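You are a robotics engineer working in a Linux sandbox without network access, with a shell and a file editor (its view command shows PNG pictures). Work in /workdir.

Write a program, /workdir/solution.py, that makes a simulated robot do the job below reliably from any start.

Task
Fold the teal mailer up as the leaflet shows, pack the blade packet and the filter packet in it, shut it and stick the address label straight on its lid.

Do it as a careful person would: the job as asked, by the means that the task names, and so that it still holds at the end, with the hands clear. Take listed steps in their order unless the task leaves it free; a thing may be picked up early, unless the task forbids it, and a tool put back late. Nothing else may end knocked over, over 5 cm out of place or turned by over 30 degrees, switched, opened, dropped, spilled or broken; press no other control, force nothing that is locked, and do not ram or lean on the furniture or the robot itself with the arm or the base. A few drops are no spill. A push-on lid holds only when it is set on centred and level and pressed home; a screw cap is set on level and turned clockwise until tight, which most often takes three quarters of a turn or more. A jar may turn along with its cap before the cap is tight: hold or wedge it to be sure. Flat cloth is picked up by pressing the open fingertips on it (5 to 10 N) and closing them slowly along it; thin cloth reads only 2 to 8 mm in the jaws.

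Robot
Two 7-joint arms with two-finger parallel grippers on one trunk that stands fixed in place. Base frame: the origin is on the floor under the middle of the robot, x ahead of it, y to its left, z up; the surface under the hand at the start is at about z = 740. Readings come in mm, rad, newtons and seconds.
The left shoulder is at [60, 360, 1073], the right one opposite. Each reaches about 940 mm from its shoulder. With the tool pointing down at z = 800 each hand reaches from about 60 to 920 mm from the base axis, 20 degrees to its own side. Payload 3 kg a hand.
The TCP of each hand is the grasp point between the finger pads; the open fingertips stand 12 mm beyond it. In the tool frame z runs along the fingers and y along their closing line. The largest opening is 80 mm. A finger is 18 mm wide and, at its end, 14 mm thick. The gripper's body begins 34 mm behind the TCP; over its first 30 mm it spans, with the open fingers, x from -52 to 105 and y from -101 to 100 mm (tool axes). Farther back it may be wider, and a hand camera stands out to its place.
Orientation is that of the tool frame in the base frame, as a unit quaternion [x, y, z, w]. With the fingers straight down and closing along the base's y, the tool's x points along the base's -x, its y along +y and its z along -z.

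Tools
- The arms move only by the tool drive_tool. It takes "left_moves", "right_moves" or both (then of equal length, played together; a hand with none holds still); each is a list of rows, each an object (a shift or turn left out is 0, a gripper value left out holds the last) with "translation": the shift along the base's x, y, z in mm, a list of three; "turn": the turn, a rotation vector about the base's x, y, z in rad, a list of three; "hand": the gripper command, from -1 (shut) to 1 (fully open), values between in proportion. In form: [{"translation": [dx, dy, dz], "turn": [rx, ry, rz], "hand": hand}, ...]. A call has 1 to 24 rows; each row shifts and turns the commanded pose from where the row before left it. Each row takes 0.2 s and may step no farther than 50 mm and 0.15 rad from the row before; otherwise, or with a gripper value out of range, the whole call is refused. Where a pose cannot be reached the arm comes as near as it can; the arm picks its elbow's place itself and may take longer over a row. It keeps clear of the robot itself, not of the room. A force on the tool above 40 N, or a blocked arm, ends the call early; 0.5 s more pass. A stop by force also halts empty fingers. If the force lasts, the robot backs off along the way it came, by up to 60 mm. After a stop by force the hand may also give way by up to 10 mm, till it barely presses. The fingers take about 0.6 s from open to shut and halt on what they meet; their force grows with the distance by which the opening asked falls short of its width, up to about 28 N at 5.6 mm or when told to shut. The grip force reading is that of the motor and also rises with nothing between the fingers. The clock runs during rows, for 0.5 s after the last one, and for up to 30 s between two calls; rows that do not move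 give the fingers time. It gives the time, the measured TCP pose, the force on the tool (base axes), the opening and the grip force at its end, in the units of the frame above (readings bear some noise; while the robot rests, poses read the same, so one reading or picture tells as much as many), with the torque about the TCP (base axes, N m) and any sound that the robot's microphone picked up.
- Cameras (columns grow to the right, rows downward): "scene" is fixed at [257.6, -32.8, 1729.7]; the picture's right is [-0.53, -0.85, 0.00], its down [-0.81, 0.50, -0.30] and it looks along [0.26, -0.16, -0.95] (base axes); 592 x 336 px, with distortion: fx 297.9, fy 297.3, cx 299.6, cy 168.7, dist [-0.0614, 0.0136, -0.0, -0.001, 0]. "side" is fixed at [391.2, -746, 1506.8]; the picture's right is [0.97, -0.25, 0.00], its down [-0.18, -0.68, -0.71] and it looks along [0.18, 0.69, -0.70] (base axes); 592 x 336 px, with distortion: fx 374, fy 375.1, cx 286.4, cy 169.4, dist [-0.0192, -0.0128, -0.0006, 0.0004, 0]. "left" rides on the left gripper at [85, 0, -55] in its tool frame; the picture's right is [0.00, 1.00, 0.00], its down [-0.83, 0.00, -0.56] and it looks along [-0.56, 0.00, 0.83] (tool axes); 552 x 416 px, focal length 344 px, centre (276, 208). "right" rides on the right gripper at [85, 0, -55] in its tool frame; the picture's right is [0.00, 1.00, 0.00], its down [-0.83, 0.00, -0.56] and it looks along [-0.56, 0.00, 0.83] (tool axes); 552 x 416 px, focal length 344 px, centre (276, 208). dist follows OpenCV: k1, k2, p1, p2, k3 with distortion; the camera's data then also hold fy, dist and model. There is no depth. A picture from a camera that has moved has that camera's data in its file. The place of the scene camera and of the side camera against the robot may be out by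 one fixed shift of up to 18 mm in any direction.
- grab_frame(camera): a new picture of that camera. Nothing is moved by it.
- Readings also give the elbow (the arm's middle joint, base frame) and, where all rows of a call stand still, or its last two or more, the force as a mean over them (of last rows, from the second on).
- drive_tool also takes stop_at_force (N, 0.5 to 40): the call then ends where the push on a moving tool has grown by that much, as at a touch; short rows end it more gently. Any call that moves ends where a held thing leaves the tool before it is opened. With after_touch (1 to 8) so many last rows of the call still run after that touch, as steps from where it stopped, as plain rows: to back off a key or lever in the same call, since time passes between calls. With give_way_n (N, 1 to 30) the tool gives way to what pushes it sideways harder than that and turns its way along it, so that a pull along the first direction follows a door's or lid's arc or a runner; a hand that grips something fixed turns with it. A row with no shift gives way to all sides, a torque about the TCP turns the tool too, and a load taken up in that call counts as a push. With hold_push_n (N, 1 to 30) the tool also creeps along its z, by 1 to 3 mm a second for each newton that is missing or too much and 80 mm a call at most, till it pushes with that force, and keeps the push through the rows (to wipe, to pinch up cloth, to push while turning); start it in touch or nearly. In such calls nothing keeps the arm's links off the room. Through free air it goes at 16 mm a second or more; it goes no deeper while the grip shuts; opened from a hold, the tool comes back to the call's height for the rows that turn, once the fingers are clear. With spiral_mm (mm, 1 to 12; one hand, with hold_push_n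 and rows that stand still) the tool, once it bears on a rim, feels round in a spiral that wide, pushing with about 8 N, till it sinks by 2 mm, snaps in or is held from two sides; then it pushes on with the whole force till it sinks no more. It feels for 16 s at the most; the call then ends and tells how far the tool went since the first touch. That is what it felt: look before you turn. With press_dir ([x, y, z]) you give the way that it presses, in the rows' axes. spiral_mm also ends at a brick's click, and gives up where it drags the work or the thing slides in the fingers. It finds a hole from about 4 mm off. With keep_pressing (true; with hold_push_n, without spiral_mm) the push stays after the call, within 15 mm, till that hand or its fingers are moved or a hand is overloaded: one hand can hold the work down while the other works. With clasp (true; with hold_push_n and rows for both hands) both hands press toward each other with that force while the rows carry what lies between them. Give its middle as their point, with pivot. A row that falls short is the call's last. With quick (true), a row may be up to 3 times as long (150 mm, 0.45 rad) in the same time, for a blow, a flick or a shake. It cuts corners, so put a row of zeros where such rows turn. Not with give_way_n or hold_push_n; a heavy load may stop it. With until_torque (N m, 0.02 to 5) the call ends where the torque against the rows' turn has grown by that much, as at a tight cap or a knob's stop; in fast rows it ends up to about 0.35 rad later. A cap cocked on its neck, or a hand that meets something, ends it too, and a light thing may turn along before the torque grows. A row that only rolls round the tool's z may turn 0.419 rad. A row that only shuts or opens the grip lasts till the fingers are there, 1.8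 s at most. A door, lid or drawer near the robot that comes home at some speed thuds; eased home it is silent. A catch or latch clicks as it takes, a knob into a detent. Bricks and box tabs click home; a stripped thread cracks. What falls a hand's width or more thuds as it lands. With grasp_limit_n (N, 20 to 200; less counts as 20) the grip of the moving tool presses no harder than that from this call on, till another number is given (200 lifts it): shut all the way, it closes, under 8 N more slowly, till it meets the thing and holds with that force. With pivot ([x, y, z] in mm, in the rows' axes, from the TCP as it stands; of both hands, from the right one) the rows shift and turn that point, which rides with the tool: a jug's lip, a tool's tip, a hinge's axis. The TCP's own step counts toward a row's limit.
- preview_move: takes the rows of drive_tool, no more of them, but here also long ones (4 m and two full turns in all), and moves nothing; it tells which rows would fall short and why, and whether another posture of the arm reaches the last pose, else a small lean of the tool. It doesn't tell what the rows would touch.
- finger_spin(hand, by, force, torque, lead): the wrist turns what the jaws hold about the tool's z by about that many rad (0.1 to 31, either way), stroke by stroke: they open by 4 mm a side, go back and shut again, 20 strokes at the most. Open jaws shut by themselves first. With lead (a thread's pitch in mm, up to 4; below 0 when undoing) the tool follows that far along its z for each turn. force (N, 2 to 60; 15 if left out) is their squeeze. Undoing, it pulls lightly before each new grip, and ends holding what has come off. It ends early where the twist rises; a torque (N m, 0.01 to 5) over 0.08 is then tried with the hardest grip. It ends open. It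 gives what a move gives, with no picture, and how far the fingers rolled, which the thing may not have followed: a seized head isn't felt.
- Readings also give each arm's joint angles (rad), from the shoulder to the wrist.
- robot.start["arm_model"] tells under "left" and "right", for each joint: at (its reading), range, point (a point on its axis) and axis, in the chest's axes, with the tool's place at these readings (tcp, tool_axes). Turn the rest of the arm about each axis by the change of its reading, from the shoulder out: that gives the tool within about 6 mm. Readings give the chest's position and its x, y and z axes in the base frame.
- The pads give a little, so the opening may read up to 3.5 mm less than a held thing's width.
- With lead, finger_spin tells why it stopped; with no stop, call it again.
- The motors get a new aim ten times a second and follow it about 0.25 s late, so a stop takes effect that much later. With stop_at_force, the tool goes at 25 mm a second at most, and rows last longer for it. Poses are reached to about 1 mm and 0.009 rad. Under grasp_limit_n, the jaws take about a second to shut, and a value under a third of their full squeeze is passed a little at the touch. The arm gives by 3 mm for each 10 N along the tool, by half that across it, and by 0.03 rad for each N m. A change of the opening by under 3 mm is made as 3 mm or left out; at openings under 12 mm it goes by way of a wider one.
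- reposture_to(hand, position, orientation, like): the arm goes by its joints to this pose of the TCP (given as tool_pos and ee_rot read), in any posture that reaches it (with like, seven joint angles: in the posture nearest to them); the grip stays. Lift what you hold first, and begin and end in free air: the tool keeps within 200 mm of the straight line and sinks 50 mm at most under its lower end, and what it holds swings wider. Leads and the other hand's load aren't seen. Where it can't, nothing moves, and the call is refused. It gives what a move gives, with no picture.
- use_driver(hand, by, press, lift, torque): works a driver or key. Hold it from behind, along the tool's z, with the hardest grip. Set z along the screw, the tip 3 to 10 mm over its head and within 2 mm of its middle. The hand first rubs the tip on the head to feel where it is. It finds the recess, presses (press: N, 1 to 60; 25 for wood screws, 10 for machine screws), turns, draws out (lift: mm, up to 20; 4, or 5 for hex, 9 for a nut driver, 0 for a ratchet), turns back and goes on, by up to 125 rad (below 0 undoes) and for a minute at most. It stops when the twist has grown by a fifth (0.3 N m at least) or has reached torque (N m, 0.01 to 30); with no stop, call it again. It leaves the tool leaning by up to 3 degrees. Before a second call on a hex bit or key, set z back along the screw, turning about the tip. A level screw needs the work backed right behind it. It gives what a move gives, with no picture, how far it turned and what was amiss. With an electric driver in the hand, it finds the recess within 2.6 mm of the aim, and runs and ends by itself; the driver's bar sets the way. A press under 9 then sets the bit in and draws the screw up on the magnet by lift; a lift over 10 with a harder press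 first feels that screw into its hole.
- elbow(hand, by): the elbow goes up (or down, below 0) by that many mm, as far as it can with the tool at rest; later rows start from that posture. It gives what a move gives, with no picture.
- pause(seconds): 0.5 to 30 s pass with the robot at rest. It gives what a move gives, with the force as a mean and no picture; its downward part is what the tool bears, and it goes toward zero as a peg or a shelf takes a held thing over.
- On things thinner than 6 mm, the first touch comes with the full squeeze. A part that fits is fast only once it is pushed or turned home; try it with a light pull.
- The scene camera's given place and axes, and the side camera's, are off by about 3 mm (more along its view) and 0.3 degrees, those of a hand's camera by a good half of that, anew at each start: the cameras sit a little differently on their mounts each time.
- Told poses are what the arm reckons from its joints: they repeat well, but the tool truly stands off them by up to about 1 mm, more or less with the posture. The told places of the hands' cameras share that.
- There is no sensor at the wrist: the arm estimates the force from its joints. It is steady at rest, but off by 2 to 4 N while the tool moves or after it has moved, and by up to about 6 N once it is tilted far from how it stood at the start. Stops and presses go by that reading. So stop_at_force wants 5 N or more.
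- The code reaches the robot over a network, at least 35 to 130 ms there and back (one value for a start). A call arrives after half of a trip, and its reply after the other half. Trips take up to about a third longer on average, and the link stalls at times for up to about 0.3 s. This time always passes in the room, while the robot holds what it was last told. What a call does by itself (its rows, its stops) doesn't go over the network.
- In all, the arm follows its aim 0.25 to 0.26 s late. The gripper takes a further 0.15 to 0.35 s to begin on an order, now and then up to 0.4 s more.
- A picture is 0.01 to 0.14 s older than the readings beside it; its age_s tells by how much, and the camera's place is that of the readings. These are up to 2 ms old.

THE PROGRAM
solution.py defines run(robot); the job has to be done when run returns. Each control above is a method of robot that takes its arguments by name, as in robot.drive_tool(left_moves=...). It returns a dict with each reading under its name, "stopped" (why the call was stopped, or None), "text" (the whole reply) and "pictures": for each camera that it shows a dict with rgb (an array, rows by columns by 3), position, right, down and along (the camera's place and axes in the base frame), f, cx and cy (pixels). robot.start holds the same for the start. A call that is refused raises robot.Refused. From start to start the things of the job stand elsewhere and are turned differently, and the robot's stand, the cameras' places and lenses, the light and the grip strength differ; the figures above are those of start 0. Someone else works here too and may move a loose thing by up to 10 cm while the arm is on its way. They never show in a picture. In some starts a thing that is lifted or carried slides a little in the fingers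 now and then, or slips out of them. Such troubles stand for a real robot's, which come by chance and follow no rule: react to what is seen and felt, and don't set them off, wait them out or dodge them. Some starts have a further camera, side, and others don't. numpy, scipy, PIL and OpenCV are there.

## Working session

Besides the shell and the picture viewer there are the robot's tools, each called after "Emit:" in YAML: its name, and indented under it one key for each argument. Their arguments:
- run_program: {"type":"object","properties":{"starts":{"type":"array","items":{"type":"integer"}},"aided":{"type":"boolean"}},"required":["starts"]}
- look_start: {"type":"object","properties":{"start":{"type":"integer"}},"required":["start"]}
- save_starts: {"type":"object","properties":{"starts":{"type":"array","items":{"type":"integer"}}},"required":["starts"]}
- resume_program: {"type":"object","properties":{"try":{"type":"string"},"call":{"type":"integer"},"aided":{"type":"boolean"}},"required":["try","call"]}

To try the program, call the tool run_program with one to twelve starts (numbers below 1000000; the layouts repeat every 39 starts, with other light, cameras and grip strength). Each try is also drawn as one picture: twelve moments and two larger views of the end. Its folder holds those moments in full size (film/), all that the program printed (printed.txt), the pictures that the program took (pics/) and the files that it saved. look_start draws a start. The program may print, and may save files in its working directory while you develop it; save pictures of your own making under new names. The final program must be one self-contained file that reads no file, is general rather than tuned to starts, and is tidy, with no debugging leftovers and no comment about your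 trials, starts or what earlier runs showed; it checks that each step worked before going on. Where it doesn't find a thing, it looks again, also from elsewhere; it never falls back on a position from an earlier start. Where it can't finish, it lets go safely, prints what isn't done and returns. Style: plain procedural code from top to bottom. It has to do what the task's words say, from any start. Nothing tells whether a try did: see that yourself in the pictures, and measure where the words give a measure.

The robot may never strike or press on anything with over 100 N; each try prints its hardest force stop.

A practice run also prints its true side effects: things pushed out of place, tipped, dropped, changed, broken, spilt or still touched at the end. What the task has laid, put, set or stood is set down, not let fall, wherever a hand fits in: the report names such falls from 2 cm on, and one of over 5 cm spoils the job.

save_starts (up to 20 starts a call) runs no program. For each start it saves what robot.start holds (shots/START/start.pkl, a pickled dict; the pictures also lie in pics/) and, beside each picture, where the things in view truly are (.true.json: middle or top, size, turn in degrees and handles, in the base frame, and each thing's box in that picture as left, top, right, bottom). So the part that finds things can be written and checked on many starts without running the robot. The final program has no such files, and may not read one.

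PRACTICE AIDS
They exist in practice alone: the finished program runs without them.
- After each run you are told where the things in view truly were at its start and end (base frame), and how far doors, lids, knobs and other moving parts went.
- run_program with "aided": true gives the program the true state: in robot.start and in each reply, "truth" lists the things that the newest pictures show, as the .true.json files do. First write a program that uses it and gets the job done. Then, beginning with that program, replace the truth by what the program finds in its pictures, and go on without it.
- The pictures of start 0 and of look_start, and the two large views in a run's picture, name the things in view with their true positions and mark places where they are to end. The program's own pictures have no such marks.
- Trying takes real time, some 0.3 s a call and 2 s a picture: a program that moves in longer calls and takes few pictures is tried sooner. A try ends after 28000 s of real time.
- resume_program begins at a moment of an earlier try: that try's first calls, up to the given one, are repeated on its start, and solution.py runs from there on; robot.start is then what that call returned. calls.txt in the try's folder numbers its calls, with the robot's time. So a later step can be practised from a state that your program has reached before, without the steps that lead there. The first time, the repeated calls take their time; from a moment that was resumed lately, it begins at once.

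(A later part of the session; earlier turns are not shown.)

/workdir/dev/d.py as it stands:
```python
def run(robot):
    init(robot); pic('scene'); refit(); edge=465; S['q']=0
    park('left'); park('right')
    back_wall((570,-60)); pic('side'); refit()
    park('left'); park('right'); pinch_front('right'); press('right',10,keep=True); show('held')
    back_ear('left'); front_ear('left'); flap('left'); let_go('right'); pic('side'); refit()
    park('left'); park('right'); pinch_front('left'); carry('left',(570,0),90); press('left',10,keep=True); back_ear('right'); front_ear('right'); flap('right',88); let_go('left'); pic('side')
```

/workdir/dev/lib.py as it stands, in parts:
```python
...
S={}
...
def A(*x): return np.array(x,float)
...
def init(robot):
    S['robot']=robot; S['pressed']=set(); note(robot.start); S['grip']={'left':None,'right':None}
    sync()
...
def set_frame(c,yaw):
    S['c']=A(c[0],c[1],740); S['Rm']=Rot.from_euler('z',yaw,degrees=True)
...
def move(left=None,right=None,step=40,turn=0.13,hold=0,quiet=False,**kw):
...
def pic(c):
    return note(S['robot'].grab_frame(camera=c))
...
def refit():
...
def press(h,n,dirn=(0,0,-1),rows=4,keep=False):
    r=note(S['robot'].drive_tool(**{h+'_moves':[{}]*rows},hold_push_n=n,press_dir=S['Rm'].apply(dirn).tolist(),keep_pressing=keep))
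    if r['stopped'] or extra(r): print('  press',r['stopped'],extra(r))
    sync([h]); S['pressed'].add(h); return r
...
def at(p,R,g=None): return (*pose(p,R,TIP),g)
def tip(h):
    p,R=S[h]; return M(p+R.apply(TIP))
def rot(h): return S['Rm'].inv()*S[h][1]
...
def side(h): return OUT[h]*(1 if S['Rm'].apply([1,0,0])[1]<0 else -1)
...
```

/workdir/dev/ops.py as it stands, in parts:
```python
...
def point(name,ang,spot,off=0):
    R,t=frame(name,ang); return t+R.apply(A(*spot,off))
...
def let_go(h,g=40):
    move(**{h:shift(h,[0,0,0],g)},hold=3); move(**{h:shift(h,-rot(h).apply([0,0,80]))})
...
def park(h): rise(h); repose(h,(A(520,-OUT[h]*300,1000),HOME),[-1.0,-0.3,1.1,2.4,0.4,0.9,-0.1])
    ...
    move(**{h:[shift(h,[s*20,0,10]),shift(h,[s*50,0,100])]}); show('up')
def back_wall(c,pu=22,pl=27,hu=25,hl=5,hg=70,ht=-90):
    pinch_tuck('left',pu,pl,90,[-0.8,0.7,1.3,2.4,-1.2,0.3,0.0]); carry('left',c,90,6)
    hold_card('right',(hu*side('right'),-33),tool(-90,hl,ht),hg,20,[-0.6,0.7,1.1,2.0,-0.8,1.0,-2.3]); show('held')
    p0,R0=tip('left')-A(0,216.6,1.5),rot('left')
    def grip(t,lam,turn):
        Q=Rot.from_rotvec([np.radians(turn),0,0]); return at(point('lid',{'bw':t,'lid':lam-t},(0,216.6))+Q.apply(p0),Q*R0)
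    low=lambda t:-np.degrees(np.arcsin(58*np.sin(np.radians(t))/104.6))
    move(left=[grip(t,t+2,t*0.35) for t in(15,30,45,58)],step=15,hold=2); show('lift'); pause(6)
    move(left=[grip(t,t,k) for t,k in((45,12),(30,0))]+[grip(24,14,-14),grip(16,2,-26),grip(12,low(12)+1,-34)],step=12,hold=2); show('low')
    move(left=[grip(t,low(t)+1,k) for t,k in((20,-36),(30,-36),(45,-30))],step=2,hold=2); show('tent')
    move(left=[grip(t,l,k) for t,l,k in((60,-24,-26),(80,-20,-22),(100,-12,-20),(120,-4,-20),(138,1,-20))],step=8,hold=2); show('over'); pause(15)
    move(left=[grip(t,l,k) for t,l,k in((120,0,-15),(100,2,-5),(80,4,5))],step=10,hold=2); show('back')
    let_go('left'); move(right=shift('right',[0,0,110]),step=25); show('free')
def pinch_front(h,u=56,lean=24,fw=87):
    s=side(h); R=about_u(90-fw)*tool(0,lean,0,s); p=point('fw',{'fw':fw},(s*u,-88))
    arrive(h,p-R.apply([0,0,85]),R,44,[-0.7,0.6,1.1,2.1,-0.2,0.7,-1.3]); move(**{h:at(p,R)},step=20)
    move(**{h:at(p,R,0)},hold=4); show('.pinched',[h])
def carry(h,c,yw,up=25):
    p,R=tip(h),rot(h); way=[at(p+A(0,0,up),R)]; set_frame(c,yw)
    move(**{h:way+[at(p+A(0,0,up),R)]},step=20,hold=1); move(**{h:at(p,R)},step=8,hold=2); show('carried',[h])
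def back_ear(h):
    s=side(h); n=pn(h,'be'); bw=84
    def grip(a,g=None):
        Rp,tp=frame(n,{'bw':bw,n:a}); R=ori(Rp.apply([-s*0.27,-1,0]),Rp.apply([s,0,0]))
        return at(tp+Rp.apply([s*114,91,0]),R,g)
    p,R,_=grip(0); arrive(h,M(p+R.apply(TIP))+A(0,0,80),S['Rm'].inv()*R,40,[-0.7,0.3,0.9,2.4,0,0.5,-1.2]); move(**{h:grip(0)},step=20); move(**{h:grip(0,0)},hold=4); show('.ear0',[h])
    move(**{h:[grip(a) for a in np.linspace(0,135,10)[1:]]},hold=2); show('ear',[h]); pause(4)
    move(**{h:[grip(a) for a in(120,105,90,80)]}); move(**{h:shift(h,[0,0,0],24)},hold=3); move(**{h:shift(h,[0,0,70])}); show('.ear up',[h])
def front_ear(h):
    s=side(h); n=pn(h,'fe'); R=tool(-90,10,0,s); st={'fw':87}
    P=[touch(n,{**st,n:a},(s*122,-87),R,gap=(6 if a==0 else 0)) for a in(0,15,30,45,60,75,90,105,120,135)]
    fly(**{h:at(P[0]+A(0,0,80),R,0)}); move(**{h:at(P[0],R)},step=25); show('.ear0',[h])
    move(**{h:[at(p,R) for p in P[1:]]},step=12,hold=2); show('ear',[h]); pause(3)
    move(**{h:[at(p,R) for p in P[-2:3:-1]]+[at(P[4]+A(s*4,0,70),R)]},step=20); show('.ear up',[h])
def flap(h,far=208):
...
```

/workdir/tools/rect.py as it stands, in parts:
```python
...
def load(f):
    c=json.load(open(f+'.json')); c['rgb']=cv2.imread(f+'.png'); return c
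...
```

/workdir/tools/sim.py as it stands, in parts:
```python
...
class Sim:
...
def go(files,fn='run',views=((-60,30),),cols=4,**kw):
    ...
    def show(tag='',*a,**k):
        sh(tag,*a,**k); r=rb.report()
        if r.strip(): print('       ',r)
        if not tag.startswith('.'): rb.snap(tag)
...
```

```bash
cd /workdir; python3 - <<'E'
s=open('dev/ops.py').read()
s=s.replace("def back_wall(c,pu=22,pl=27,hu=25,hl=5,hg=70,ht=-90):","def back_wall(c,pu=15,pl=24,hu=6,hl=16,hg=0,ht=-170):").replace("(hu*side('right'),-33)","(hu*side('right'),-31)")
s=s.replace("def back_ear(h):","def back_ear(h,k=0.0):").replace("Rp.apply([-s*0.27,-1,0])","Rp.apply([-s*k,-1,0])")
open('dev/ops.py','w').write(s)
E
cat > /tmp/t.py <<'E'
import sys; sys.path.insert(0,'/workdir/tools')
from post import *
def f(G,rb):
    globals().update({k:v for k,v in G.items() if k not in('PAN','H','P')})
    S['q']=0; k=float(sys.argv[1])
    init(rb); refit(); park('left'); park('right'); pinch_front('right'); press('right',10,keep=True)
    back_ear('left',k); front_ear('left'); flap('left'); let_go('right'); refit(); park('left'); park('right'); pinch_front('left'); carry('left',(570,0),90);press('left',10,keep=True);back_ear('right',k); front_ear('right'); flap('right',88)
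rb=go(['dev/lib.py','dev/ops.py'],fn=f,c=(570,-60),yaw=90,rest={'fw':80,'tf':102,'llw':93,'rlw':93,'bw':74,'lid':-84},views=((170,10),),cols=4)
E
(python3 /tmp/t.py 0 | /tmp/flt > /tmp/o1) & python3 /tmp/t.py -0.12 | /tmp/flt > /tmp/o2; wait; cut -c1-120 /tmp/o1; grep -B1 arms /tmp/o2 | cut -c1-80
```

```text
9.5 .pinched  | box[0, 0, 2] y90.0 t0 | bw=69 fw=87 llw=93 lid=-88 rlw=93 tf=102
16.2 .ear0  | box[0, 0, 2] y90.0 t0 | bw=83 fw=87 llw=93 lid=-89 rlw=93 tf=102
        Lblock/rlw:1 
23.0 ear  | box[0, 1, 2] y89.7 t0 | bw=83 fw=86 llw=93 lid=-90 rbe=134 rlw=94 tf=102
        Lblock/rlw:7 !arms=(78.0, 'l6.10/l5.1')
28.5 .ear up  | box[0, 1, 2] y89.9 t0 | bw=69 fw=87 llw=93 lid=-88 rbe=79 rlw=93 tf=102
        Lblock/rlw:3 
30.9 .ear0  | box[0, 0, 2] y90.0 t0 | bw=69 fw=87 llw=93 lid=-88 rbe=79 rlw=93 tf=102
34.0 ear  | box[-1, 1, 2] y90.5 t0 | bw=69 fw=87 llw=93 lid=-88 rbe=79 rfe=135 rlw=93 tf=102
36.9 .ear up  | box[-1, 0, 2] y90.1 t0 | bw=69 fw=87 llw=93 lid=-88 rbe=79 rfe=77 rlw=93 tf=102
41.2 tilt   | box[-9, -2, 33] y89.8 t13 | bw=68 fw=78 liw=3 llw=93 lwt=3 lid=-88 rbe=79 rfe=77 rlw=93 row=3 tf=102
        Lf+mid/riw:9 
45.1 .down   | box[-1, 0, 2] y90.4 t0 | bw=69 fw=87 llw=93 lid=-88 rbe=79 rfe=78 riw=6 rlw=93 row=26 rwt=6 tf=102
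        Lf+mid/riw:6 
48.0 raised   | box[-1, 0, 2] y90.4 t0 | bw=68 fw=87 llw=93 lid=-88 rbe=88 rfe=89 riw=4 rlw=93 row=86 rwt=5 tf=102
50.3 over   | box[-1, 0, 2] y90.3 t0 | bw=69 fw=87 llw=93 lid=-88 rbe=97 rfe=90 riw=24 rlw=93 row=90 rwt=60 tf=102
52.6 down   | box[-1, 0, 2] y90.2 t0 | bw=69 fw=87 llw=93 lid=-88 rbe=89 rfe=90 riw=109 rlw=93 row=89 rwt=50 tf=102
54.1 .a  | box[-1, 0, 2] y90.2 t0 | bw=70 fw=87 llw=93 lid=-88 rbe=89 rfe=90 riw=112 rlw=93 row=89 rwt=50 tf=102
55.4 .b  | box[0, 0, 2] y90.1 t0 | bw=70 fw=87 llw=93 lid=-88 rbe=90 rfe=90 riw=118 rlw=93 row=89 rwt=51 tf=102
   click r
56.7 .c  | box[-1, 0, 2] y90.1 t0 | bw=73 fw=87 llw=93 lid=-89 rbe=90 rfe=90 riw=92 rlw=93 row=89 rwt=89 tf=102
59.8 .d  | box[-1, 0, 2] y90.1 t0 | bw=81 fw=87 llw=93 lid=-89 rbe=90 rfe=90 riw=90 rlw=93 row=89 rwt=90 tf=102
        Lbody/rwt:12 
62.5 .e  | box[-1, 0, 1] y90.1 t0 | bw=83 fw=87 llw=93 lid=-89 rbe=90 rfe=90 riw=90 rlw=93 row=90 rwt=90 tf=102
        Lbody/rwt:29 
65.1 shut  | box[-1, 0, 1] y90.1 t0 | bw=83 fw=87 llw=93 lid=-89 rbe=90 rfe=90 riw=90 rlw=93 row=90 rwt=90 tf=102
        Lbody/rwt:26 
67.3 off   | box[-1, 0, 2] y90.1 t0 | bw=83 fw=87 llw=93 lid=-89 rbe=90 rfe=90 riw=90 rlw=93 row=90 rwt=90 tf=102
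        Lbody/rwt:19 
81.7 .pinched  | box[0, 0, 1] y90.1 t0 | bw=83 fw=87 llw=93 lid=-89 rbe=90 rfe=90 riw=90 rlw=93 row=90 rwt=90 tf=102
85.3 carried  | box[0, 0, 2] y90.0 t0 | bw=83 fw=87 llw=93 lid=-89 rbe=90 rfe=90 riw=90 rlw=93 row=90 rwt=90 tf=102
92.3 .ear0  | box[0, 0, 2] y90.1 t0 | bw=84 fw=87 llw=93 lid=-90 rbe=90 rfe=90 riw=90 rlw=93 row=90 rwt=90 tf=102
        Rblock/llw:0 
99.1 ear  | box[0, 1, 2] y90.1 t0 | bw=84 fw=87 lbe=135 llw=94 lid=-90 rbe=90 rfe=90 riw=90 rlw=93 row=90 rwt=90 tf=102
        Rblock/llw:1 
104.6 .ear up  | box[0, 0, 2] y89.9 t0 | bw=83 fw=87 lbe=79 llw=93 lid=-89 rbe=90 rfe=90 riw=90 rlw=93 row=90 rwt=90 tf=
        Rblock/llw:3 
107.0 .ear0  | box[0, 0, 2] y89.9 t0 | bw=83 fw=87 lbe=79 llw=93 lid=-89 rbe=90 rfe=90 riw=90 rlw=93 row=90 rwt=90 tf=10
110.1 ear  | box[1, 1, 2] y89.5 t0 | bw=83 fw=87 lbe=79 lfe=135 llw=93 lid=-89 rbe=90 rfe=90 riw=90 rlw=93 row=90 rwt=90
113.0 .ear up  | box[0, 0, 2] y89.9 t0 | bw=83 fw=87 lbe=79 lfe=77 llw=93 lid=-89 rbe=90 rfe=90 riw=90 rlw=93 row=90 rwt
  SHORT left [-0.9  0.1 -5.3] 0.003 []
117.3 tilt   | box[6, 0, 29] y90.3 t18 | bw=83 fw=87 lbe=79 lfe=77 llw=93 lid=-88 rbe=90 rfe=90 riw=90 rlw=93 row=90 rwt
        Lf-mid/riw:1 
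  SHORT left [ 0.9 -0.  -5.6] 0.003 []
119.9 .down   | box[1, 0, 2] y89.9 t0 | bw=83 fw=87 lbe=79 lfe=78 liw=6 llw=93 low=26 lwt=7 lid=-89 rbe=90 rfe=90 riw=90
        Lf-mid/riw:3 Rf-mid/liw:13 
122.8 raised   | box[1, 0, 2] y89.9 t0 | bw=83 fw=87 lbe=89 lfe=89 liw=4 llw=93 low=87 lwt=5 lid=-89 rbe=90 rfe=90 riw=9
        Lf-mid/riw:1 
125.1 over   | box[1, 0, 2] y89.8 t0 | bw=83 fw=87 lbe=90 lfe=90 liw=9 llw=93 low=90 lwt=73 lid=-89 rbe=90 rfe=90 riw=90
        Lf-mid/riw:1 
127.4 down   | box[0, 0, 2] y89.9 t0 | bw=83 fw=87 lbe=89 lfe=90 liw=67 llw=93 low=89 lwt=92 lid=-89 rbe=90 rfe=90 riw=9
        Lf-mid/riw:1 
128.9 .a  | box[0, 0, 2] y89.9 t0 | bw=83 fw=87 lbe=90 lfe=90 liw=71 llw=93 low=89 lwt=92 lid=-89 rbe=90 rfe=90 riw=90 r
        Lf-mid/riw:1 
130.2 .b  | box[0, 0, 2] y90.0 t0 | bw=83 fw=87 lbe=90 lfe=90 liw=80 llw=93 low=89 lwt=91 lid=-89 rbe=90 rfe=90 riw=90 r
        Lf-mid/riw:1 
   click l
131.5 .c  | box[1, 0, 2] y89.9 t0 | bw=83 fw=87 lbe=90 lfe=90 liw=90 llw=93 low=90 lwt=90 lid=-89 rbe=90 rfe=90 riw=90 r
        Lf-mid/riw:1 
134.7 .d  | box[1, 0, 2] y89.9 t0 | bw=83 fw=87 lbe=90 lfe=90 liw=90 llw=93 low=90 lwt=90 lid=-89 rbe=90 rfe=90 riw=90 r
        Lf-mid/riw:2 Rbody/lwt:13 
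137.4 .e  | box[1, 0, 1] y89.9 t0 | bw=83 fw=87 lbe=90 lfe=90 liw=90 llw=93 low=90 lwt=90 lid=-89 rbe=90 rfe=90 riw=90 r
        Lf-mid/riw:2 Rbody/lwt:20 
140.0 shut  | box[1, 0, 1] y89.9 t0 | bw=83 fw=87 lbe=90 lfe=90 liw=90 llw=93 low=90 lwt=90 lid=-89 rbe=90 rfe=90 riw=90
        Lf-mid/riw:2 Rbody/lwt:21 
142.2 off   | box[1, 0, 2] y89.9 t0 | bw=83 fw=87 lbe=90 lfe=90 liw=90 llw=93 low=90 lwt=90 lid=-89 rbe=90 rfe=90 riw=90
        Lf-mid/riw:2 Rbody/lwt:16 
calls 88 time 142 cpu 33
```

```bash
cd /workdir; sed -i 's/def back_ear(h,k=0.0)/def back_ear(h,k=0.15)/; s/def pinch_front(h,u=56,lean=24/def pinch_front(h,u=56,lean=26/' dev/ops.py; python3 /tmp/t.py 0.15 | /tmp/flt | grep -B1 'arms\|block' | cut -c1-100; sed -i 's/S\[.q.\]=0/S["q"]=1/' dev/d.py; tools/mk dev/d.py
```

```text
23.4 ear  | box[1, 1, 2] y89.9 t0 | bw=83 fw=86 llw=93 lid=-88 rbe=135 rlw=93 tf=102
        !arms=(58.0, 'l6.10/l5.1')
28.9 .ear up  | box[0, 1, 2] y90.1 t0 | bw=69 fw=87 llw=93 lid=-88 rbe=79 rlw=93 tf=102
        !arms=(62.0, 'l6.10/l5.1')
--
99.8 ear  | box[0, 1, 2] y90.1 t0 | bw=84 fw=86 lbe=135 llw=93 lid=-89 rbe=90 rfe=90 riw=90 rlw=93 r
        !arms=(68.0, 'l5.1/l6.10')
105.3 .ear up  | box[0, 1, 2] y89.9 t0 | bw=83 fw=87 lbe=79 llw=93 lid=-89 rbe=90 rfe=90 riw=90 rlw=
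        Lf-mid/riw:1 !arms=(73.0, 'l5.1/l6.10')
```

Emit:
resume_program:
  try: "027_start31"
  call: 77
  aided: true

```text
start 31: the program ran to its end; ended at 502 s after 121 calls; force stops 1, the hardest at 40 N; side effects: none; picture: runs/030_start31/film.png
truly, at the start (base frame, mm): teal mailer middle [595.0, -122.0, 741.0], turned -90.0 degrees; blade packet middle [574.0, 214.0, 748.0], turned 47.0 degrees; teal mailer inside top [599.0, -122.0, 743.0], turned -90.0 degrees; filter packet middle [721.0, 181.0, 748.0], turned -72.0 degrees; address label middle [614.0, -404.0, 815.0], turned -94.0 degrees; teal mailer right front ear middle [514.0, -231.0, 741.0], turned to -0.0 degrees (shut 90.0, open 0.0); teal mailer right outer wall middle [595.0, -240.0, 741.0], turned to -0.0 degrees (shut 90.0, open 0.0); teal mailer right wall top middle [596.0, -272.0, 741.0], turned to 0.0 degrees (shut 90.0, open 0.0); teal mailer right inner wall middle [596.0, -304.0, 741.0], turned to 0.0 degrees (shut 90.0, open 0.0); teal mailer left inner wall middle [594.0, 59.0, 741.0], turned to 0.0 degrees (shut 90.0, open 0.0); teal mailer front wall middle [512.0, -123.0, 741.0], turned to 0.0 degrees (shut 90.0, open 0.0); teal mailer left wall top middle [594.0, 28.0, 741.0], turned to 0.0 degrees (shut 90.0, open 0.0); label feeder middle [659.0, -407.0, 777.0], turned -94.0 degrees; teal mailer left front ear middle [512.0, -14.0, 741.0], turned to -0.0 degrees (shut 90.0, open 0.0); teal mailer right back ear middle [677.0, -230.0, 741.0], turned to 0.0 degrees (shut 90.0, open 0.0); teal mailer left outer wall middle [594.0, -5.0, 741.0], turned to -0.0 degrees (shut 90.0, open 0.0)
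truly, at the end (base frame, mm): teal mailer middle [577.0, 13.0, 753.0], turned 93.0 degrees; blade packet middle [565.0, 179.0, 748.0], turned 39.0 degrees; teal mailer inside top [573.0, 12.0, 754.0], turned 93.0 degrees; filter packet middle [720.0, 187.0, 748.0], turned -76.0 degrees; address label middle [614.0, -404.0, 815.0], turned -94.0 degrees; teal mailer left wall top middle [569.0, -73.0, 810.0], turned to 88.6 degrees (shut 90.0, open 0.0); teal mailer left outer wall middle [576.0, -76.0, 782.0], turned to 89.5 degrees (shut 90.0, open 0.0); teal mailer left inner wall middle [575.0, -69.0, 782.0], turned to 90.7 degrees (shut 90.0, open 0.0); teal mailer left front ear middle [606.0, -71.0, 787.0], turned to 89.5 degrees (shut 90.0, open 0.0); teal mailer right wall top middle [560.0, 97.0, 810.0], turned to 89.2 degrees (shut 90.0, open 0.0); teal mailer right inner wall middle [566.0, 94.0, 782.0], turned to 90.1 degrees (shut 90.0, open 0.0); teal mailer right outer wall middle [566.0, 101.0, 782.0], turned to 89.5 degrees (shut 90.0, open 0.0); teal mailer front wall middle [624.0, 15.0, 793.0], turned to 88.8 degrees (shut 90.0, open 0.0); teal mailer left back ear middle [503.0, -100.0, 743.0], turned to 1.2 degrees (shut 90.0, open 0.0); teal mailer back wall middle [495.0, 8.0, 742.0], turned to 14.3 degrees (shut 90.0, open 0.0); teal mailer right back ear middle [491.0, 117.0, 743.0], turned to 1.2 degrees (shut 90.0, open 0.0)
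truly, parts that move: teal mailer right front ear turns from 90 (shut) to 0 (open) degrees: -0 at the start, -0 to 132.9 on the way, 89.5 at the end; teal mailer right outer wall turns from 90 (shut) to 0 (open) degrees: -0 at the start, -0 to 90.5 on the way, 89.5 at the end; teal mailer right wall top turns from 90 (shut) to 0 (open) degrees: 0 at the start, 0 to 99.7 on the way, 89.2 at the end; teal mailer right inner wall turns from 90 (shut) to 0 (open) degrees: 0 at the start, 0 to 110 on the way, 90.1 at the end; teal mailer left inner wall turns from 90 (shut) to 0 (open) degrees: 0 at the start, 0 to 110.7 on the way, 90.7 at the end; teal mailer front wall turns from 90 (shut) to 0 (open) degrees: 0 at the start, 0 to 88.8 on the way, 88.8 at the end; teal mailer left wall top turns from 90 (shut) to 0 (open) degrees: 0 at the start, 0 to 98.9 on the way, 88.6 at the end; teal mailer left front ear turns from 90 (shut) to 0 (open) degrees: -0 at the start, -0.2 to 132.8 on the way, 89.5 at the end
[-102.4, -8.4, 104.7] F[0.2, -0.5, -3.4] g0.0 q[-0.3  0.9  0.7  1.9 -0.2  0.4 -1.2] [-0.3  0.6  0.8  2.1 -0.6  0.7 -2.3] | box[1, 0, 2] y90.0 t0 | fw=87 lfe=89 liw=5 low=85 lwt=6 rfe=89 riw=90 row=90 rwt=89
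479.2 over | l tip[56.6, -56.3, 31.5] F[3.7, -0.1, 9.2] g2.6 | r tip[-76.8, -7.8, 69.0] F[1.1, -3.9, 2.7] g41.8 q[-0.3  0.9  0.7  1.9 -0.2  0.4 -1.2] [-0.2  0.7  0.7  2.  -0.7  0.7 -2.2] | box[1, 0, 1] y90.0 t0 | bw=14 fw=87 lfe=90 liw=12 low=90 lwt=70 rfe=89 riw=90 row=90 rwt=89
481.6 down | l tip[56.1, -56.0, 31.4] F[0.4, 0.2, 7.3] g2.9 | r tip[-81.2, -8.0, 29.6] F[3.6, 0.0, 2.1] g26.2 q[-0.3  0.9  0.7  1.9 -0.2  0.4 -1.2] [-0.2  0.8  0.7  2.  -0.8  0.6 -2.2] | box[0, 0, 1] y90.0 t0 | bw=14 fw=87 lfe=90 liw=58 low=90 lwt=99 rfe=89 riw=90 row=90 rwt=89
483.2 .a | r tip[-80.9, -8.2, 23.1] F[3.5, -1.6, 4.0] g26.2 q[-0.3  0.9  0.7  1.9 -0.2  0.4 -1.2] [-0.2  0.8  0.6  2.  -0.8  0.6 -2.2] | box[0, 0, 1] y90.0 t0 | bw=14 fw=87 lfe=89 liw=61 low=89 lwt=99 rfe=89 riw=90 row=90 rwt=89
485.2 .b | r tip[-81.5, -8.2, 23.3] F[4.6, 0.7, 5.1] g19.0 q[-0.3  0.9  0.7  1.9 -0.2  0.4 -1.2] [-0.2  0.8  0.6  2.  -0.8  0.6 -2.2] | box[-1, 0, 1] y90.0 t0 | bw=14 fw=87 lfe=89 liw=80 low=89 lwt=86 rfe=89 riw=90 row=90 rwt=89
487.1 .c | r tip[-86.1, -8.5, 23.6] F[0.4, -1.1, 5.2] g9.1 q[-0.3  0.9  0.7  1.9 -0.2  0.4 -1.2] [-0.2  0.8  0.6  2.  -0.8  0.6 -2.2] | box[-1, 0, 1] y90.0 t0 | bw=14 fw=87 lfe=90 liw=111 low=90 lwt=69 rfe=89 riw=90 row=90 rwt=89
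490.3 .d | r tip[-83.7, -8.6, 16.8] F[0.1, 0.1, 10.2] g14.4 q[-0.3  0.9  0.7  1.9 -0.2  0.4 -1.2] [-0.2  0.8  0.6  2.  -0.8  0.6 -2.2] | box[-1, 0, 1] y90.0 t0 | bw=14 fw=87 lfe=90 liw=101 low=90 lwt=72 rfe=89 riw=90 row=90 rwt=89
  press None ['heard: click, click']
493.3 .e | r tip[-85.6, -8.9, 16.0] F[-6.2, 2.7, 20.4] g9.4 q[-0.3  0.9  0.7  1.9 -0.2  0.4 -1.2] [-0.2  0.8  0.6  2.  -0.8  0.6 -2.2] | box[-1, 0, 1] y90.0 t0 | bw=14 fw=87 lfe=90 liw=100 low=90 lwt=80 rfe=89 riw=90 row=90 rwt=89
496.8 shut | r tip[-84.3, -9.1, 14.9] F[-2.2, 4.1, 20.5] g14.4 q[-0.3  0.9  0.7  1.9 -0.2  0.4 -1.2] [-0.2  0.8  0.6  2.  -0.8  0.6 -2.2] | box[0, 0, 1] y90.0 t0 | bw=14 fw=87 lfe=90 liw=91 low=90 lwt=90 rfe=89 riw=90 row=90 rwt=89
  SHORT right [ 0.5  0.2 -4. ] 0.006 []
499.2 off | l tip[56.2, -56.1, 31.3] F[2.3, 0.1, 8.8] g2.9 | r tip[-86.0, -9.1, 89.2] F[1.5, -1.4, -0.8] g24.2 q[-0.3  0.9  0.7  1.9 -0.2  0.4 -1.2] [-0.3  0.6  0.8  2.  -0.6  0.7 -2.2] | box[0, 0, 2] y90.0 t0 | fw=87 lfe=89 liw=91 low=90 lwt=89 rfe=89 riw=90 row=90 rwt=89
```

```bash
cd /workdir; sed 's/ q\[[^]]*\] \[[^]]*\]//' runs/030_start31/printed.txt | head -24 | cut -c1-230
```

```text
257.0 .pinched | l tip[14.7, 216.6, 25.2] F[0.7, -1.2, 2.2] g2.6 | box[-1, 1, 2] y89.0 t0 | fw=78 llw=96 rlw=93 tf=90
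260.8 carried | l tip[15.5, 216.8, 24.9] F[0.1, -0.4, 1.0] g2.6 | box[-1, 1, 2] y90.0 t0 | fw=78 llw=96 rlw=93 tf=90
271.3 held | l tip[15.3, 216.6, 24.9] F[-0.1, -1.5, -1.1] g2.6 | r tip[-7.8, -31.4, 4.8] F[-0.2, 4.5, 19.6] g0.0 | box[0, 0, 1] y90.0 t0 | fw=78 llw=96 rlw=93 tf=90
274.9 lift | l tip[15.3, 129.7, 163.1] F[1.5, 0.0, -2.8] g2.6 | r tip[-7.7, -32.5, 4.8] F[1.7, 1.8, 20.0] g0.0 | box[0, -1, 2] y90.0 t1 | bw=52 fw=78 llw=96 lid=9 rlw=93 tf=49
285.9 low | l tip[14.4, 228.4, 23.7] F[-1.1, 0.9, 1.9] g2.6 | r tip[-7.4, -33.1, 4.5] F[2.3, 0.6, 19.6] g0.0 | box[0, -1, 1] y90.0 t0 | bw=4 fw=78 llw=96 lid=-6 rlw=93 tf=58
  SHORT left [ 1.1 11.1 -0.6] 0.038 []
289.9 tent | l tip[16.0, 215.1, 22.6] F[4.3, 20.4, 1.0] g3.1 | r tip[-9.1, -38.2, 4.8] F[-1.7, -12.7, 19.1] g0.0 | box[-1, -10, 1] y90.0 t0 | bw=6 fw=78 llw=96 lid=-11 rlw=93 tf=70
  STOP stopped in row 3 (right hand): the force on the tool passed its limit 
291.0 over | l tip[16.2, 210.0, 24.9] F[-1.1, -2.4, 2.0] g2.6 | r tip[-7.4, -38.9, 8.1] F[5.3, 1.5, 4.0] g9.4 | box[-2, -16, 2] y89.0 t0 | bw=6 fw=78 llw=96 lid=-9 rlw=93 tf=67
310.4 back | l tip[15.3, 163.1, 88.1] F[0.3, -10.2, -4.7] g2.6 | r tip[-8.0, -36.6, 6.5] F[2.6, 7.8, 4.8] g0.0 | box[4, -40, 2] y91.0 t0 | bw=23 fw=77 llw=95 lid=-3 rlw=93 tf=72
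  SHORT left [ 0.8 -4.2 -1.6] 0.015 []
316.6 free | l tip[47.3, 160.5, 161.9] F[-0.2, -1.0, -0.6] g39.6 | r tip[-8.2, -39.9, 114.8] F[1.3, -2.0, -2.3] g0.0 | box[3, -40, 15] y91.0 t14 | bw=16 fw=77 lid=-5 rlw=93 tf=75
332.7 .pinched | r tip[-55.2, -54.7, 35.8] F[-0.8, -0.5, 0.2] g2.9 | box[0, 1, 3] y91.0 t1 | bw=14 fw=86 llw=95
334.2 held | l tip[357.6, 86.2, 247.9] F[-0.0, -1.1, 1.4] g39.6 | r tip[-55.3, -55.4, 32.9] F[0.6, -0.3, 9.0] g2.9 | box[0, 1, 1] y91.0 t0 | bw=14 fw=87 llw=95
341.1 .ear0 | l tip[113.7, 58.8, 38.6] F[0.9, -0.9, 0.5] g0.0 | box[0, 0, 2] y91.0 t0 | bw=14 fw=87 rlw=93
348.1 ear | l tip[64.1, 38.3, 40.8] F[1.2, -0.9, -0.7] g0.0 | box[0, 0, 2] y91.0 t0 | bw=14 fw=87 rlw=93
358.1 .ear up | l tip[90.1, 30.8, 111.1] F[1.3, -1.6, -0.6] g24.0 | box[0, 0, 2] y91.0 t0 | fw=87 rlw=93
360.9 .ear0 | l tip[121.7, -72.5, 34.1] F[1.1, -0.7, -0.2] g0.0 | box[0, 0, 1] y91.0 t0 | bw=14 fw=87
364.1 ear | l tip[70.8, -16.1, 37.2] F[1.4, -0.9, 0.5] g0.0 | box[0, 0, 2] y91.0 t0 | bw=14 fw=87 rfe=133
370.2 .ear up | l tip[123.0, -32.3, 105.6] F[1.6, -0.6, -0.2] g0.0 | box[0, 0, 2] y91.0 t0 | bw=14 fw=87 rfe=75
374.8 tilt | l tip[189.8, -7.6, 45.6] F[5.6, 0.5, 1.2] g0.0 | r tip[-69.5, -54.9, 60.4] F[-3.7, 0.0, -2.4] g2.9 | box[-8, 0, 37] y90.0 t14 | fw=81 liw=4 lwt=5 rfe=75
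378.2 .down | l tip[188.3, -6.9, 45.1] F[1.6, -0.9, -0.6] g0.0 | r tip[-55.2, -56.1, 33.1] F[1.3, 2.1, 8.1] g2.9 | box[0, 0, 2] y91.0 t0 | fw=86 rfe=75 riw=8 row=23 rwt=9
381.2 raised | l tip[101.4, -7.5, 104.4] F[2.8, -1.8, 0.5] g0.0 | r tip[-55.2, -56.9, 32.8] F[3.1, 2.1, 7.8] g2.9 | box[0, 0, 2] y91.0 t0 | fw=86 rfe=89 riw=6 row=86 rwt=6
383.6 over | l tip[76.6, -7.1, 69.1] F[1.3, 0.1, 2.4] g41.5 | r tip[-55.2, -57.0, 32.8] F[1.3, 2.8, 6.4] g2.9 | box[0, 0, 2] y91.0 t0 | bw=14 fw=86 rfe=90 riw=12 row=90 rwt=69
```

View /workdir/runs/030_start31/film.png

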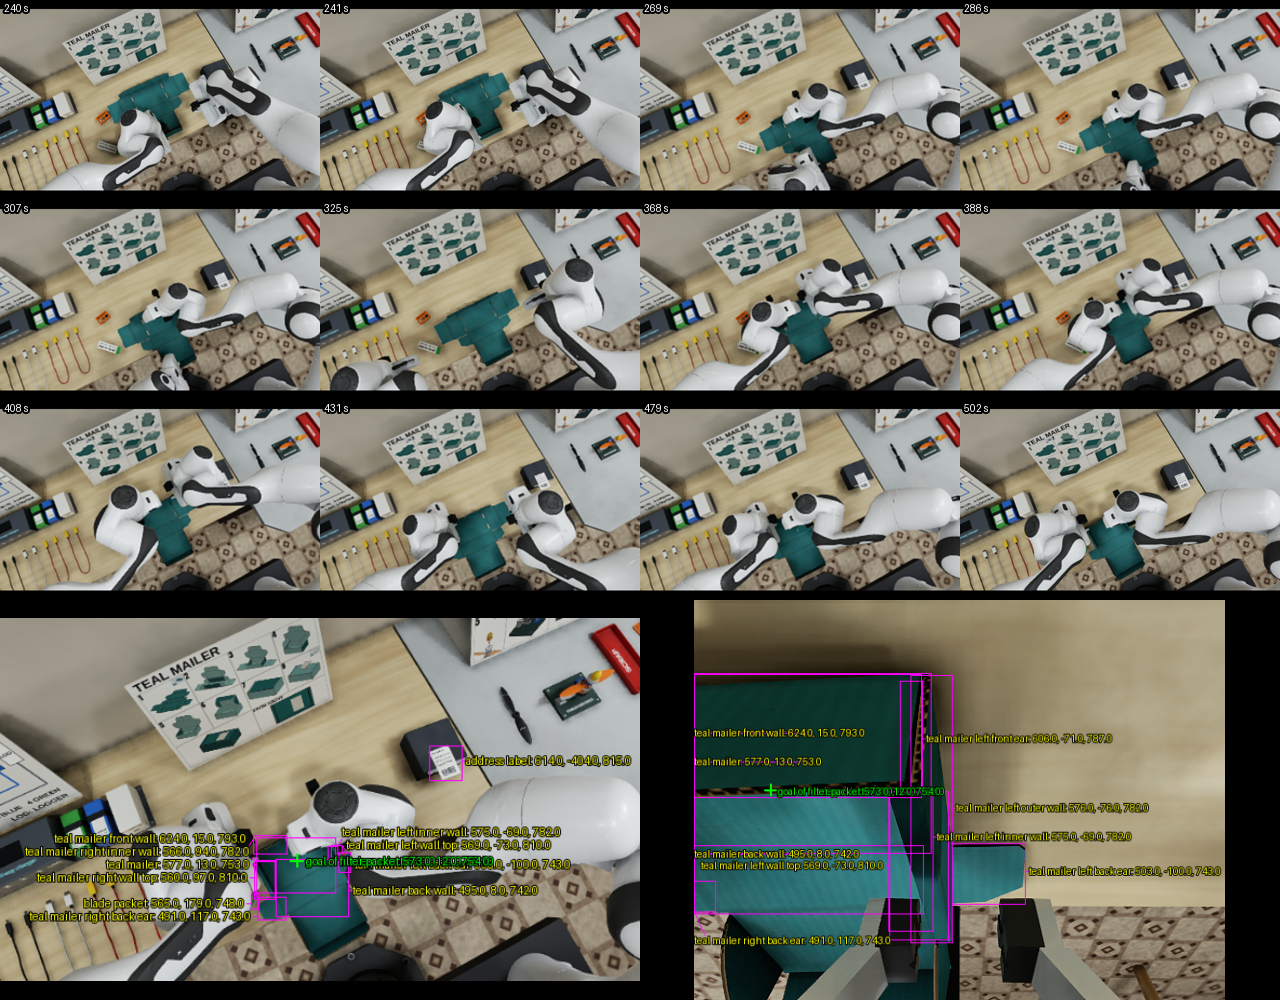

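```bash
cd /workdir; python3 - <<'E'
import json,glob
mn={};mx={}
for f in sorted(glob.glob('runs/*/log.jsonl')):
    for l in open(f):
        d=json.loads(l)
        for t in d.get('truth') or []:
            if 'now' in t and 'mailer' in t['name']:
                n=t['name'][12:]
                if t['now']<mn.get(n,(1e9,))[0]: mn[n]=(t['now'],f[5:8],d['tag'])
                if t['now']>mx.get(n,(-1e9,))[0]: mx[n]=(t['now'],f[5:8],d['tag'])
for n in sorted(mn): print(n,mn[n],mx[n])
E
python3 - <<'E'
import json,glob
for f in glob.glob('/workdir/shots/31/pics/*scene*.true.json'):
    for t in json.load(open(f))['things']:
        if 'lid' in t['name'] or 'back wall' in t['name']: print(t)
E
sed 's/ q\[[^]]*\] \[[^]]*\]//' runs/028_start31/printed.txt | head -12 | cut -c1-230;  grep -h -A1 'lift\|tent\|low' runs/027_start31/printed.txt | tail -12 | cut -c1-230
```

```text
back wall (-0.3, '027', '.ear0') (51.8, '030', 'lift')
front wall (0.0, '009', 'near') (157.0, '014', 'th173')
left back ear (-1.6, '020', 'tilt') (23.3, '020', 'down')
left front ear (-58.9, '014', 'th173') (135.8, '022', 'ear')
left inner wall (-1.1, '020', 'tilt') (110.7, '030', '.c')
left lid wing (0.0, '017', 'pressed') (159.1, '027', '156')
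left outer wall (-9.4, '020', 'tilt') (90.5, '025', 'g 14')
left wall top (-2.1, '020', 'tilt') (99.6, '028', 'down')
lid (-10.8, '030', 'tent') (11.4, '028', 'lift')
right back ear (0.0, '009', 'near') (14.8, '028', 'tilt')
right front ear (-64.8, '014', 'th173') (133.8, '028', 'ear')
right inner wall (-0.6, '027', 'raised') (110.0, '030', '.c')
right lid wing (0.0, '015', 'press') (156.6, '027', '156')
right outer wall (-0.1, '017', 'held') (90.5, '028', 'shut')
right wall top (-0.6, '022', '.open') (99.7, '030', 'down')
tuck flap (-0.0, '017', 'rest') (169.7, '027', 'tf 176')
259.8 .pinched | l tip[14.7, 216.7, 24.5] F[-1.0, 0.1, 0.7] g2.6 | box[-1, 1, 2] y89.0 t0 | llw=96 rlw=93 tf=90
263.6 carried | l tip[14.7, 217.0, 24.6] F[0.7, 0.4, 2.2] g2.6 | box[-1, 1, 2] y90.0 t0 | llw=96 rlw=93 tf=90
273.7 held | l tip[14.8, 216.8, 24.9] F[2.1, -3.7, 0.7] g2.6 | r tip[-25.8, -33.8, 3.4] F[-2.4, 6.4, 23.4] g70.3 | box[-1, 1, 1] y90.0 t0 | fw=78 llw=96 rlw=93 tf=90
  SHORT left [-0.5  3.6 -2.2] 0.011 []
276.5 lift | l tip[14.6, 161.9, 135.0] F[0.5, 2.6, -1.8] g2.6 | r tip[-25.6, -34.9, 3.6] F[-2.1, 4.0, 23.6] g70.3 | box[-1, 0, 3] y90.0 t2 | bw=34 fw=78 llw=96 lid=11 rlw=93 tf=70
280.1 low | l tip[14.2, 216.5, 23.5] F[2.4, -6.7, 1.3] g2.6 | r tip[-25.5, -35.0, 3.3] F[-1.1, 3.0, 22.1] g70.3 | box[-1, 0, 1] y90.0 t0 | fw=78 llw=96 lid=-3 rlw=93 tf=90
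  STOP stopped in row 7 (right hand): the force on the tool passed its limit 
282.0 tent | l tip[15.2, 210.4, 21.2] F[-0.5, -0.4, 1.1] g2.6 | r tip[-25.3, -38.8, 3.8] F[2.0, -0.3, 2.3] g70.1 | box[-1, -5, 2] y90.0 t0 | fw=78 llw=96 lid=-4 rlw=93 tf=93
286.0 over | l tip[14.7, 124.3, 64.5] F[0.7, 7.4, 1.9] g2.6 | r tip[-26.0, -40.1, 4.6] F[1.8, -4.8, 2.8] g70.3 | box[-3, -94, 2] y90.0 t0 | bw=13 fw=77 llw=96 rlw=93 tf=56
303.9 back | l tip[14.3, 163.7, 88.8] F[-2.2, -8.2, -4.1] g2.6 | r tip[-24.5, -37.2, 5.3] F[1.0, 3.8, 5.5] g70.3 | box[1, -40, 3] y91.0 t2 | bw=18 fw=77 llw=95 rlw=93 tf=72
309.2 free | l tip[44.9, 159.8, 162.5] F[0.2, 0.3, 0.4] g39.6 | r tip[-25.7, -38.7, 113.1] F[2.1, 0.5, -0.6] g70.3 | box[0, -40, 11] y91.0 t9 | bw=10 fw=77 rlw=93 tf=81
328.1 .pinched | r tip[-55.5, -55.3, 35.1] F[1.5, 0.3, -1.6] g2.6 | box[0, 0, 8] y91.0 t7 | bw=9 fw=80 llw=95
--
161.2 lift | l tip[156.2, 182.1, 61.4] F[1.2, -2.0, -0.4] g0.0 | r tip[-18.3, 211.0, 69.1] F[0.5, -1.2, -3.5] g2.6 | box[1, 3, 12] y90.0 t9 | tf=94
167.6 down | l tip[108.0, 182.8, 10.7] F[1.5, 0.2, -1.4] g0.0 | r tip[-17.9, 206.9, 21.5] F[1.6, 2.8, 13.4] g2.6 | box[-1, -1, 3] y90.0 t1 | rlw=38 tf=114
--
210.1 lift | l tip[16.2, 213.8, 71.1] F[-0.6, 0.2, 0.5] g2.6 | r tip[-159.0, 180.5, 57.8] F[1.6, -0.5, 0.0] g0.0 | box[1, 7, 11] y89.0 t10 | rlw=93 tf=94
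  SHORT left [-3.9  2.   2.6] 0.006 []
--
260.7 lift | l tip[15.5, 208.9, 62.1] F[-0.7, -2.4, -1.9] g2.6 | r tip[-25.0, -32.3, 3.8] F[-3.4, 6.0, 22.5] g70.1 | box[0, 0, 2] y90.0 t1 | bw=9 fw=78 llw=96 lid=5 rlw=93 tf=83
  STOP stopped in row 9 (left hand): the force on the tool passed its limit a
262.9 low | l tip[14.4, 236.7, 24.3] F[-0.5, -7.9, 1.0] g2.6 | r tip[-21.9, -29.7, 3.9] F[-1.0, 6.7, 1.6] g70.3 | box[1, 15, 2] y90.0 t0 | fw=67 llw=96 rlw=93 tf=77
266.7 tent | l tip[15.9, 194.7, 24.4] F[1.4, 4.3, 2.2] g2.6 | r tip[-22.2, -31.1, 4.1] F[0.5, -2.8, 0.4] g70.3 | box[-2, -21, 2] y89.0 t0 | fw=67 llw=96 rlw=93 tf=92
  SHORT left [  1.   41.4 -18.5] 0.225 ['left hand out of reach, approached as far as the arm can: row 6 (row 6: the arm would meet the other arm; short by 6.0 mm and 0.017 rad)']
```

```bash
cd /workdir; ls out pics | head -60
```

```text
out:
log.jsonl
m.png
n.png
sim.png
v.png

pics:
```

```bash
cd /workdir; grep -n ' 271.3 s\| 274.9 s' runs/030_start31/calls.txt; cat > dev/e1.py <<'E'
def run(robot):
    init(robot); pic('side'); set_frame((570,-60),90)
    p0,R0=tip('left')-A(0,216.6,1.5),rot('left')
    def grip(t,lam,turn):
        Q=Rot.from_rotvec([np.radians(turn),0,0]); return at(point('lid',{'bw':t,'lid':lam-t},(0,216.6))+Q.apply(p0),Q*R0)
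    for lam in(-6,-12,-18,-25,-32,-40,-48):
        move(left=grip(0,lam,lam*0.6),step=5,hold=3); show('lam %d'%lam)
    for t,l,k in((10,-42,-25),(20,-38,-22),(40,-32,-20),(60,-26,-20),(80,-20,-20),(100,-12,-20),(120,-4,-20),(130,-1,-20)):
        move(left=grip(t,l,k),step=8,hold=2); show('t %d'%t)
    pic('side')
E
tools/mk dev/e1.py
```

```text
93:93 271.3 s drive_tool
94:94 274.9 s drive_tool
```

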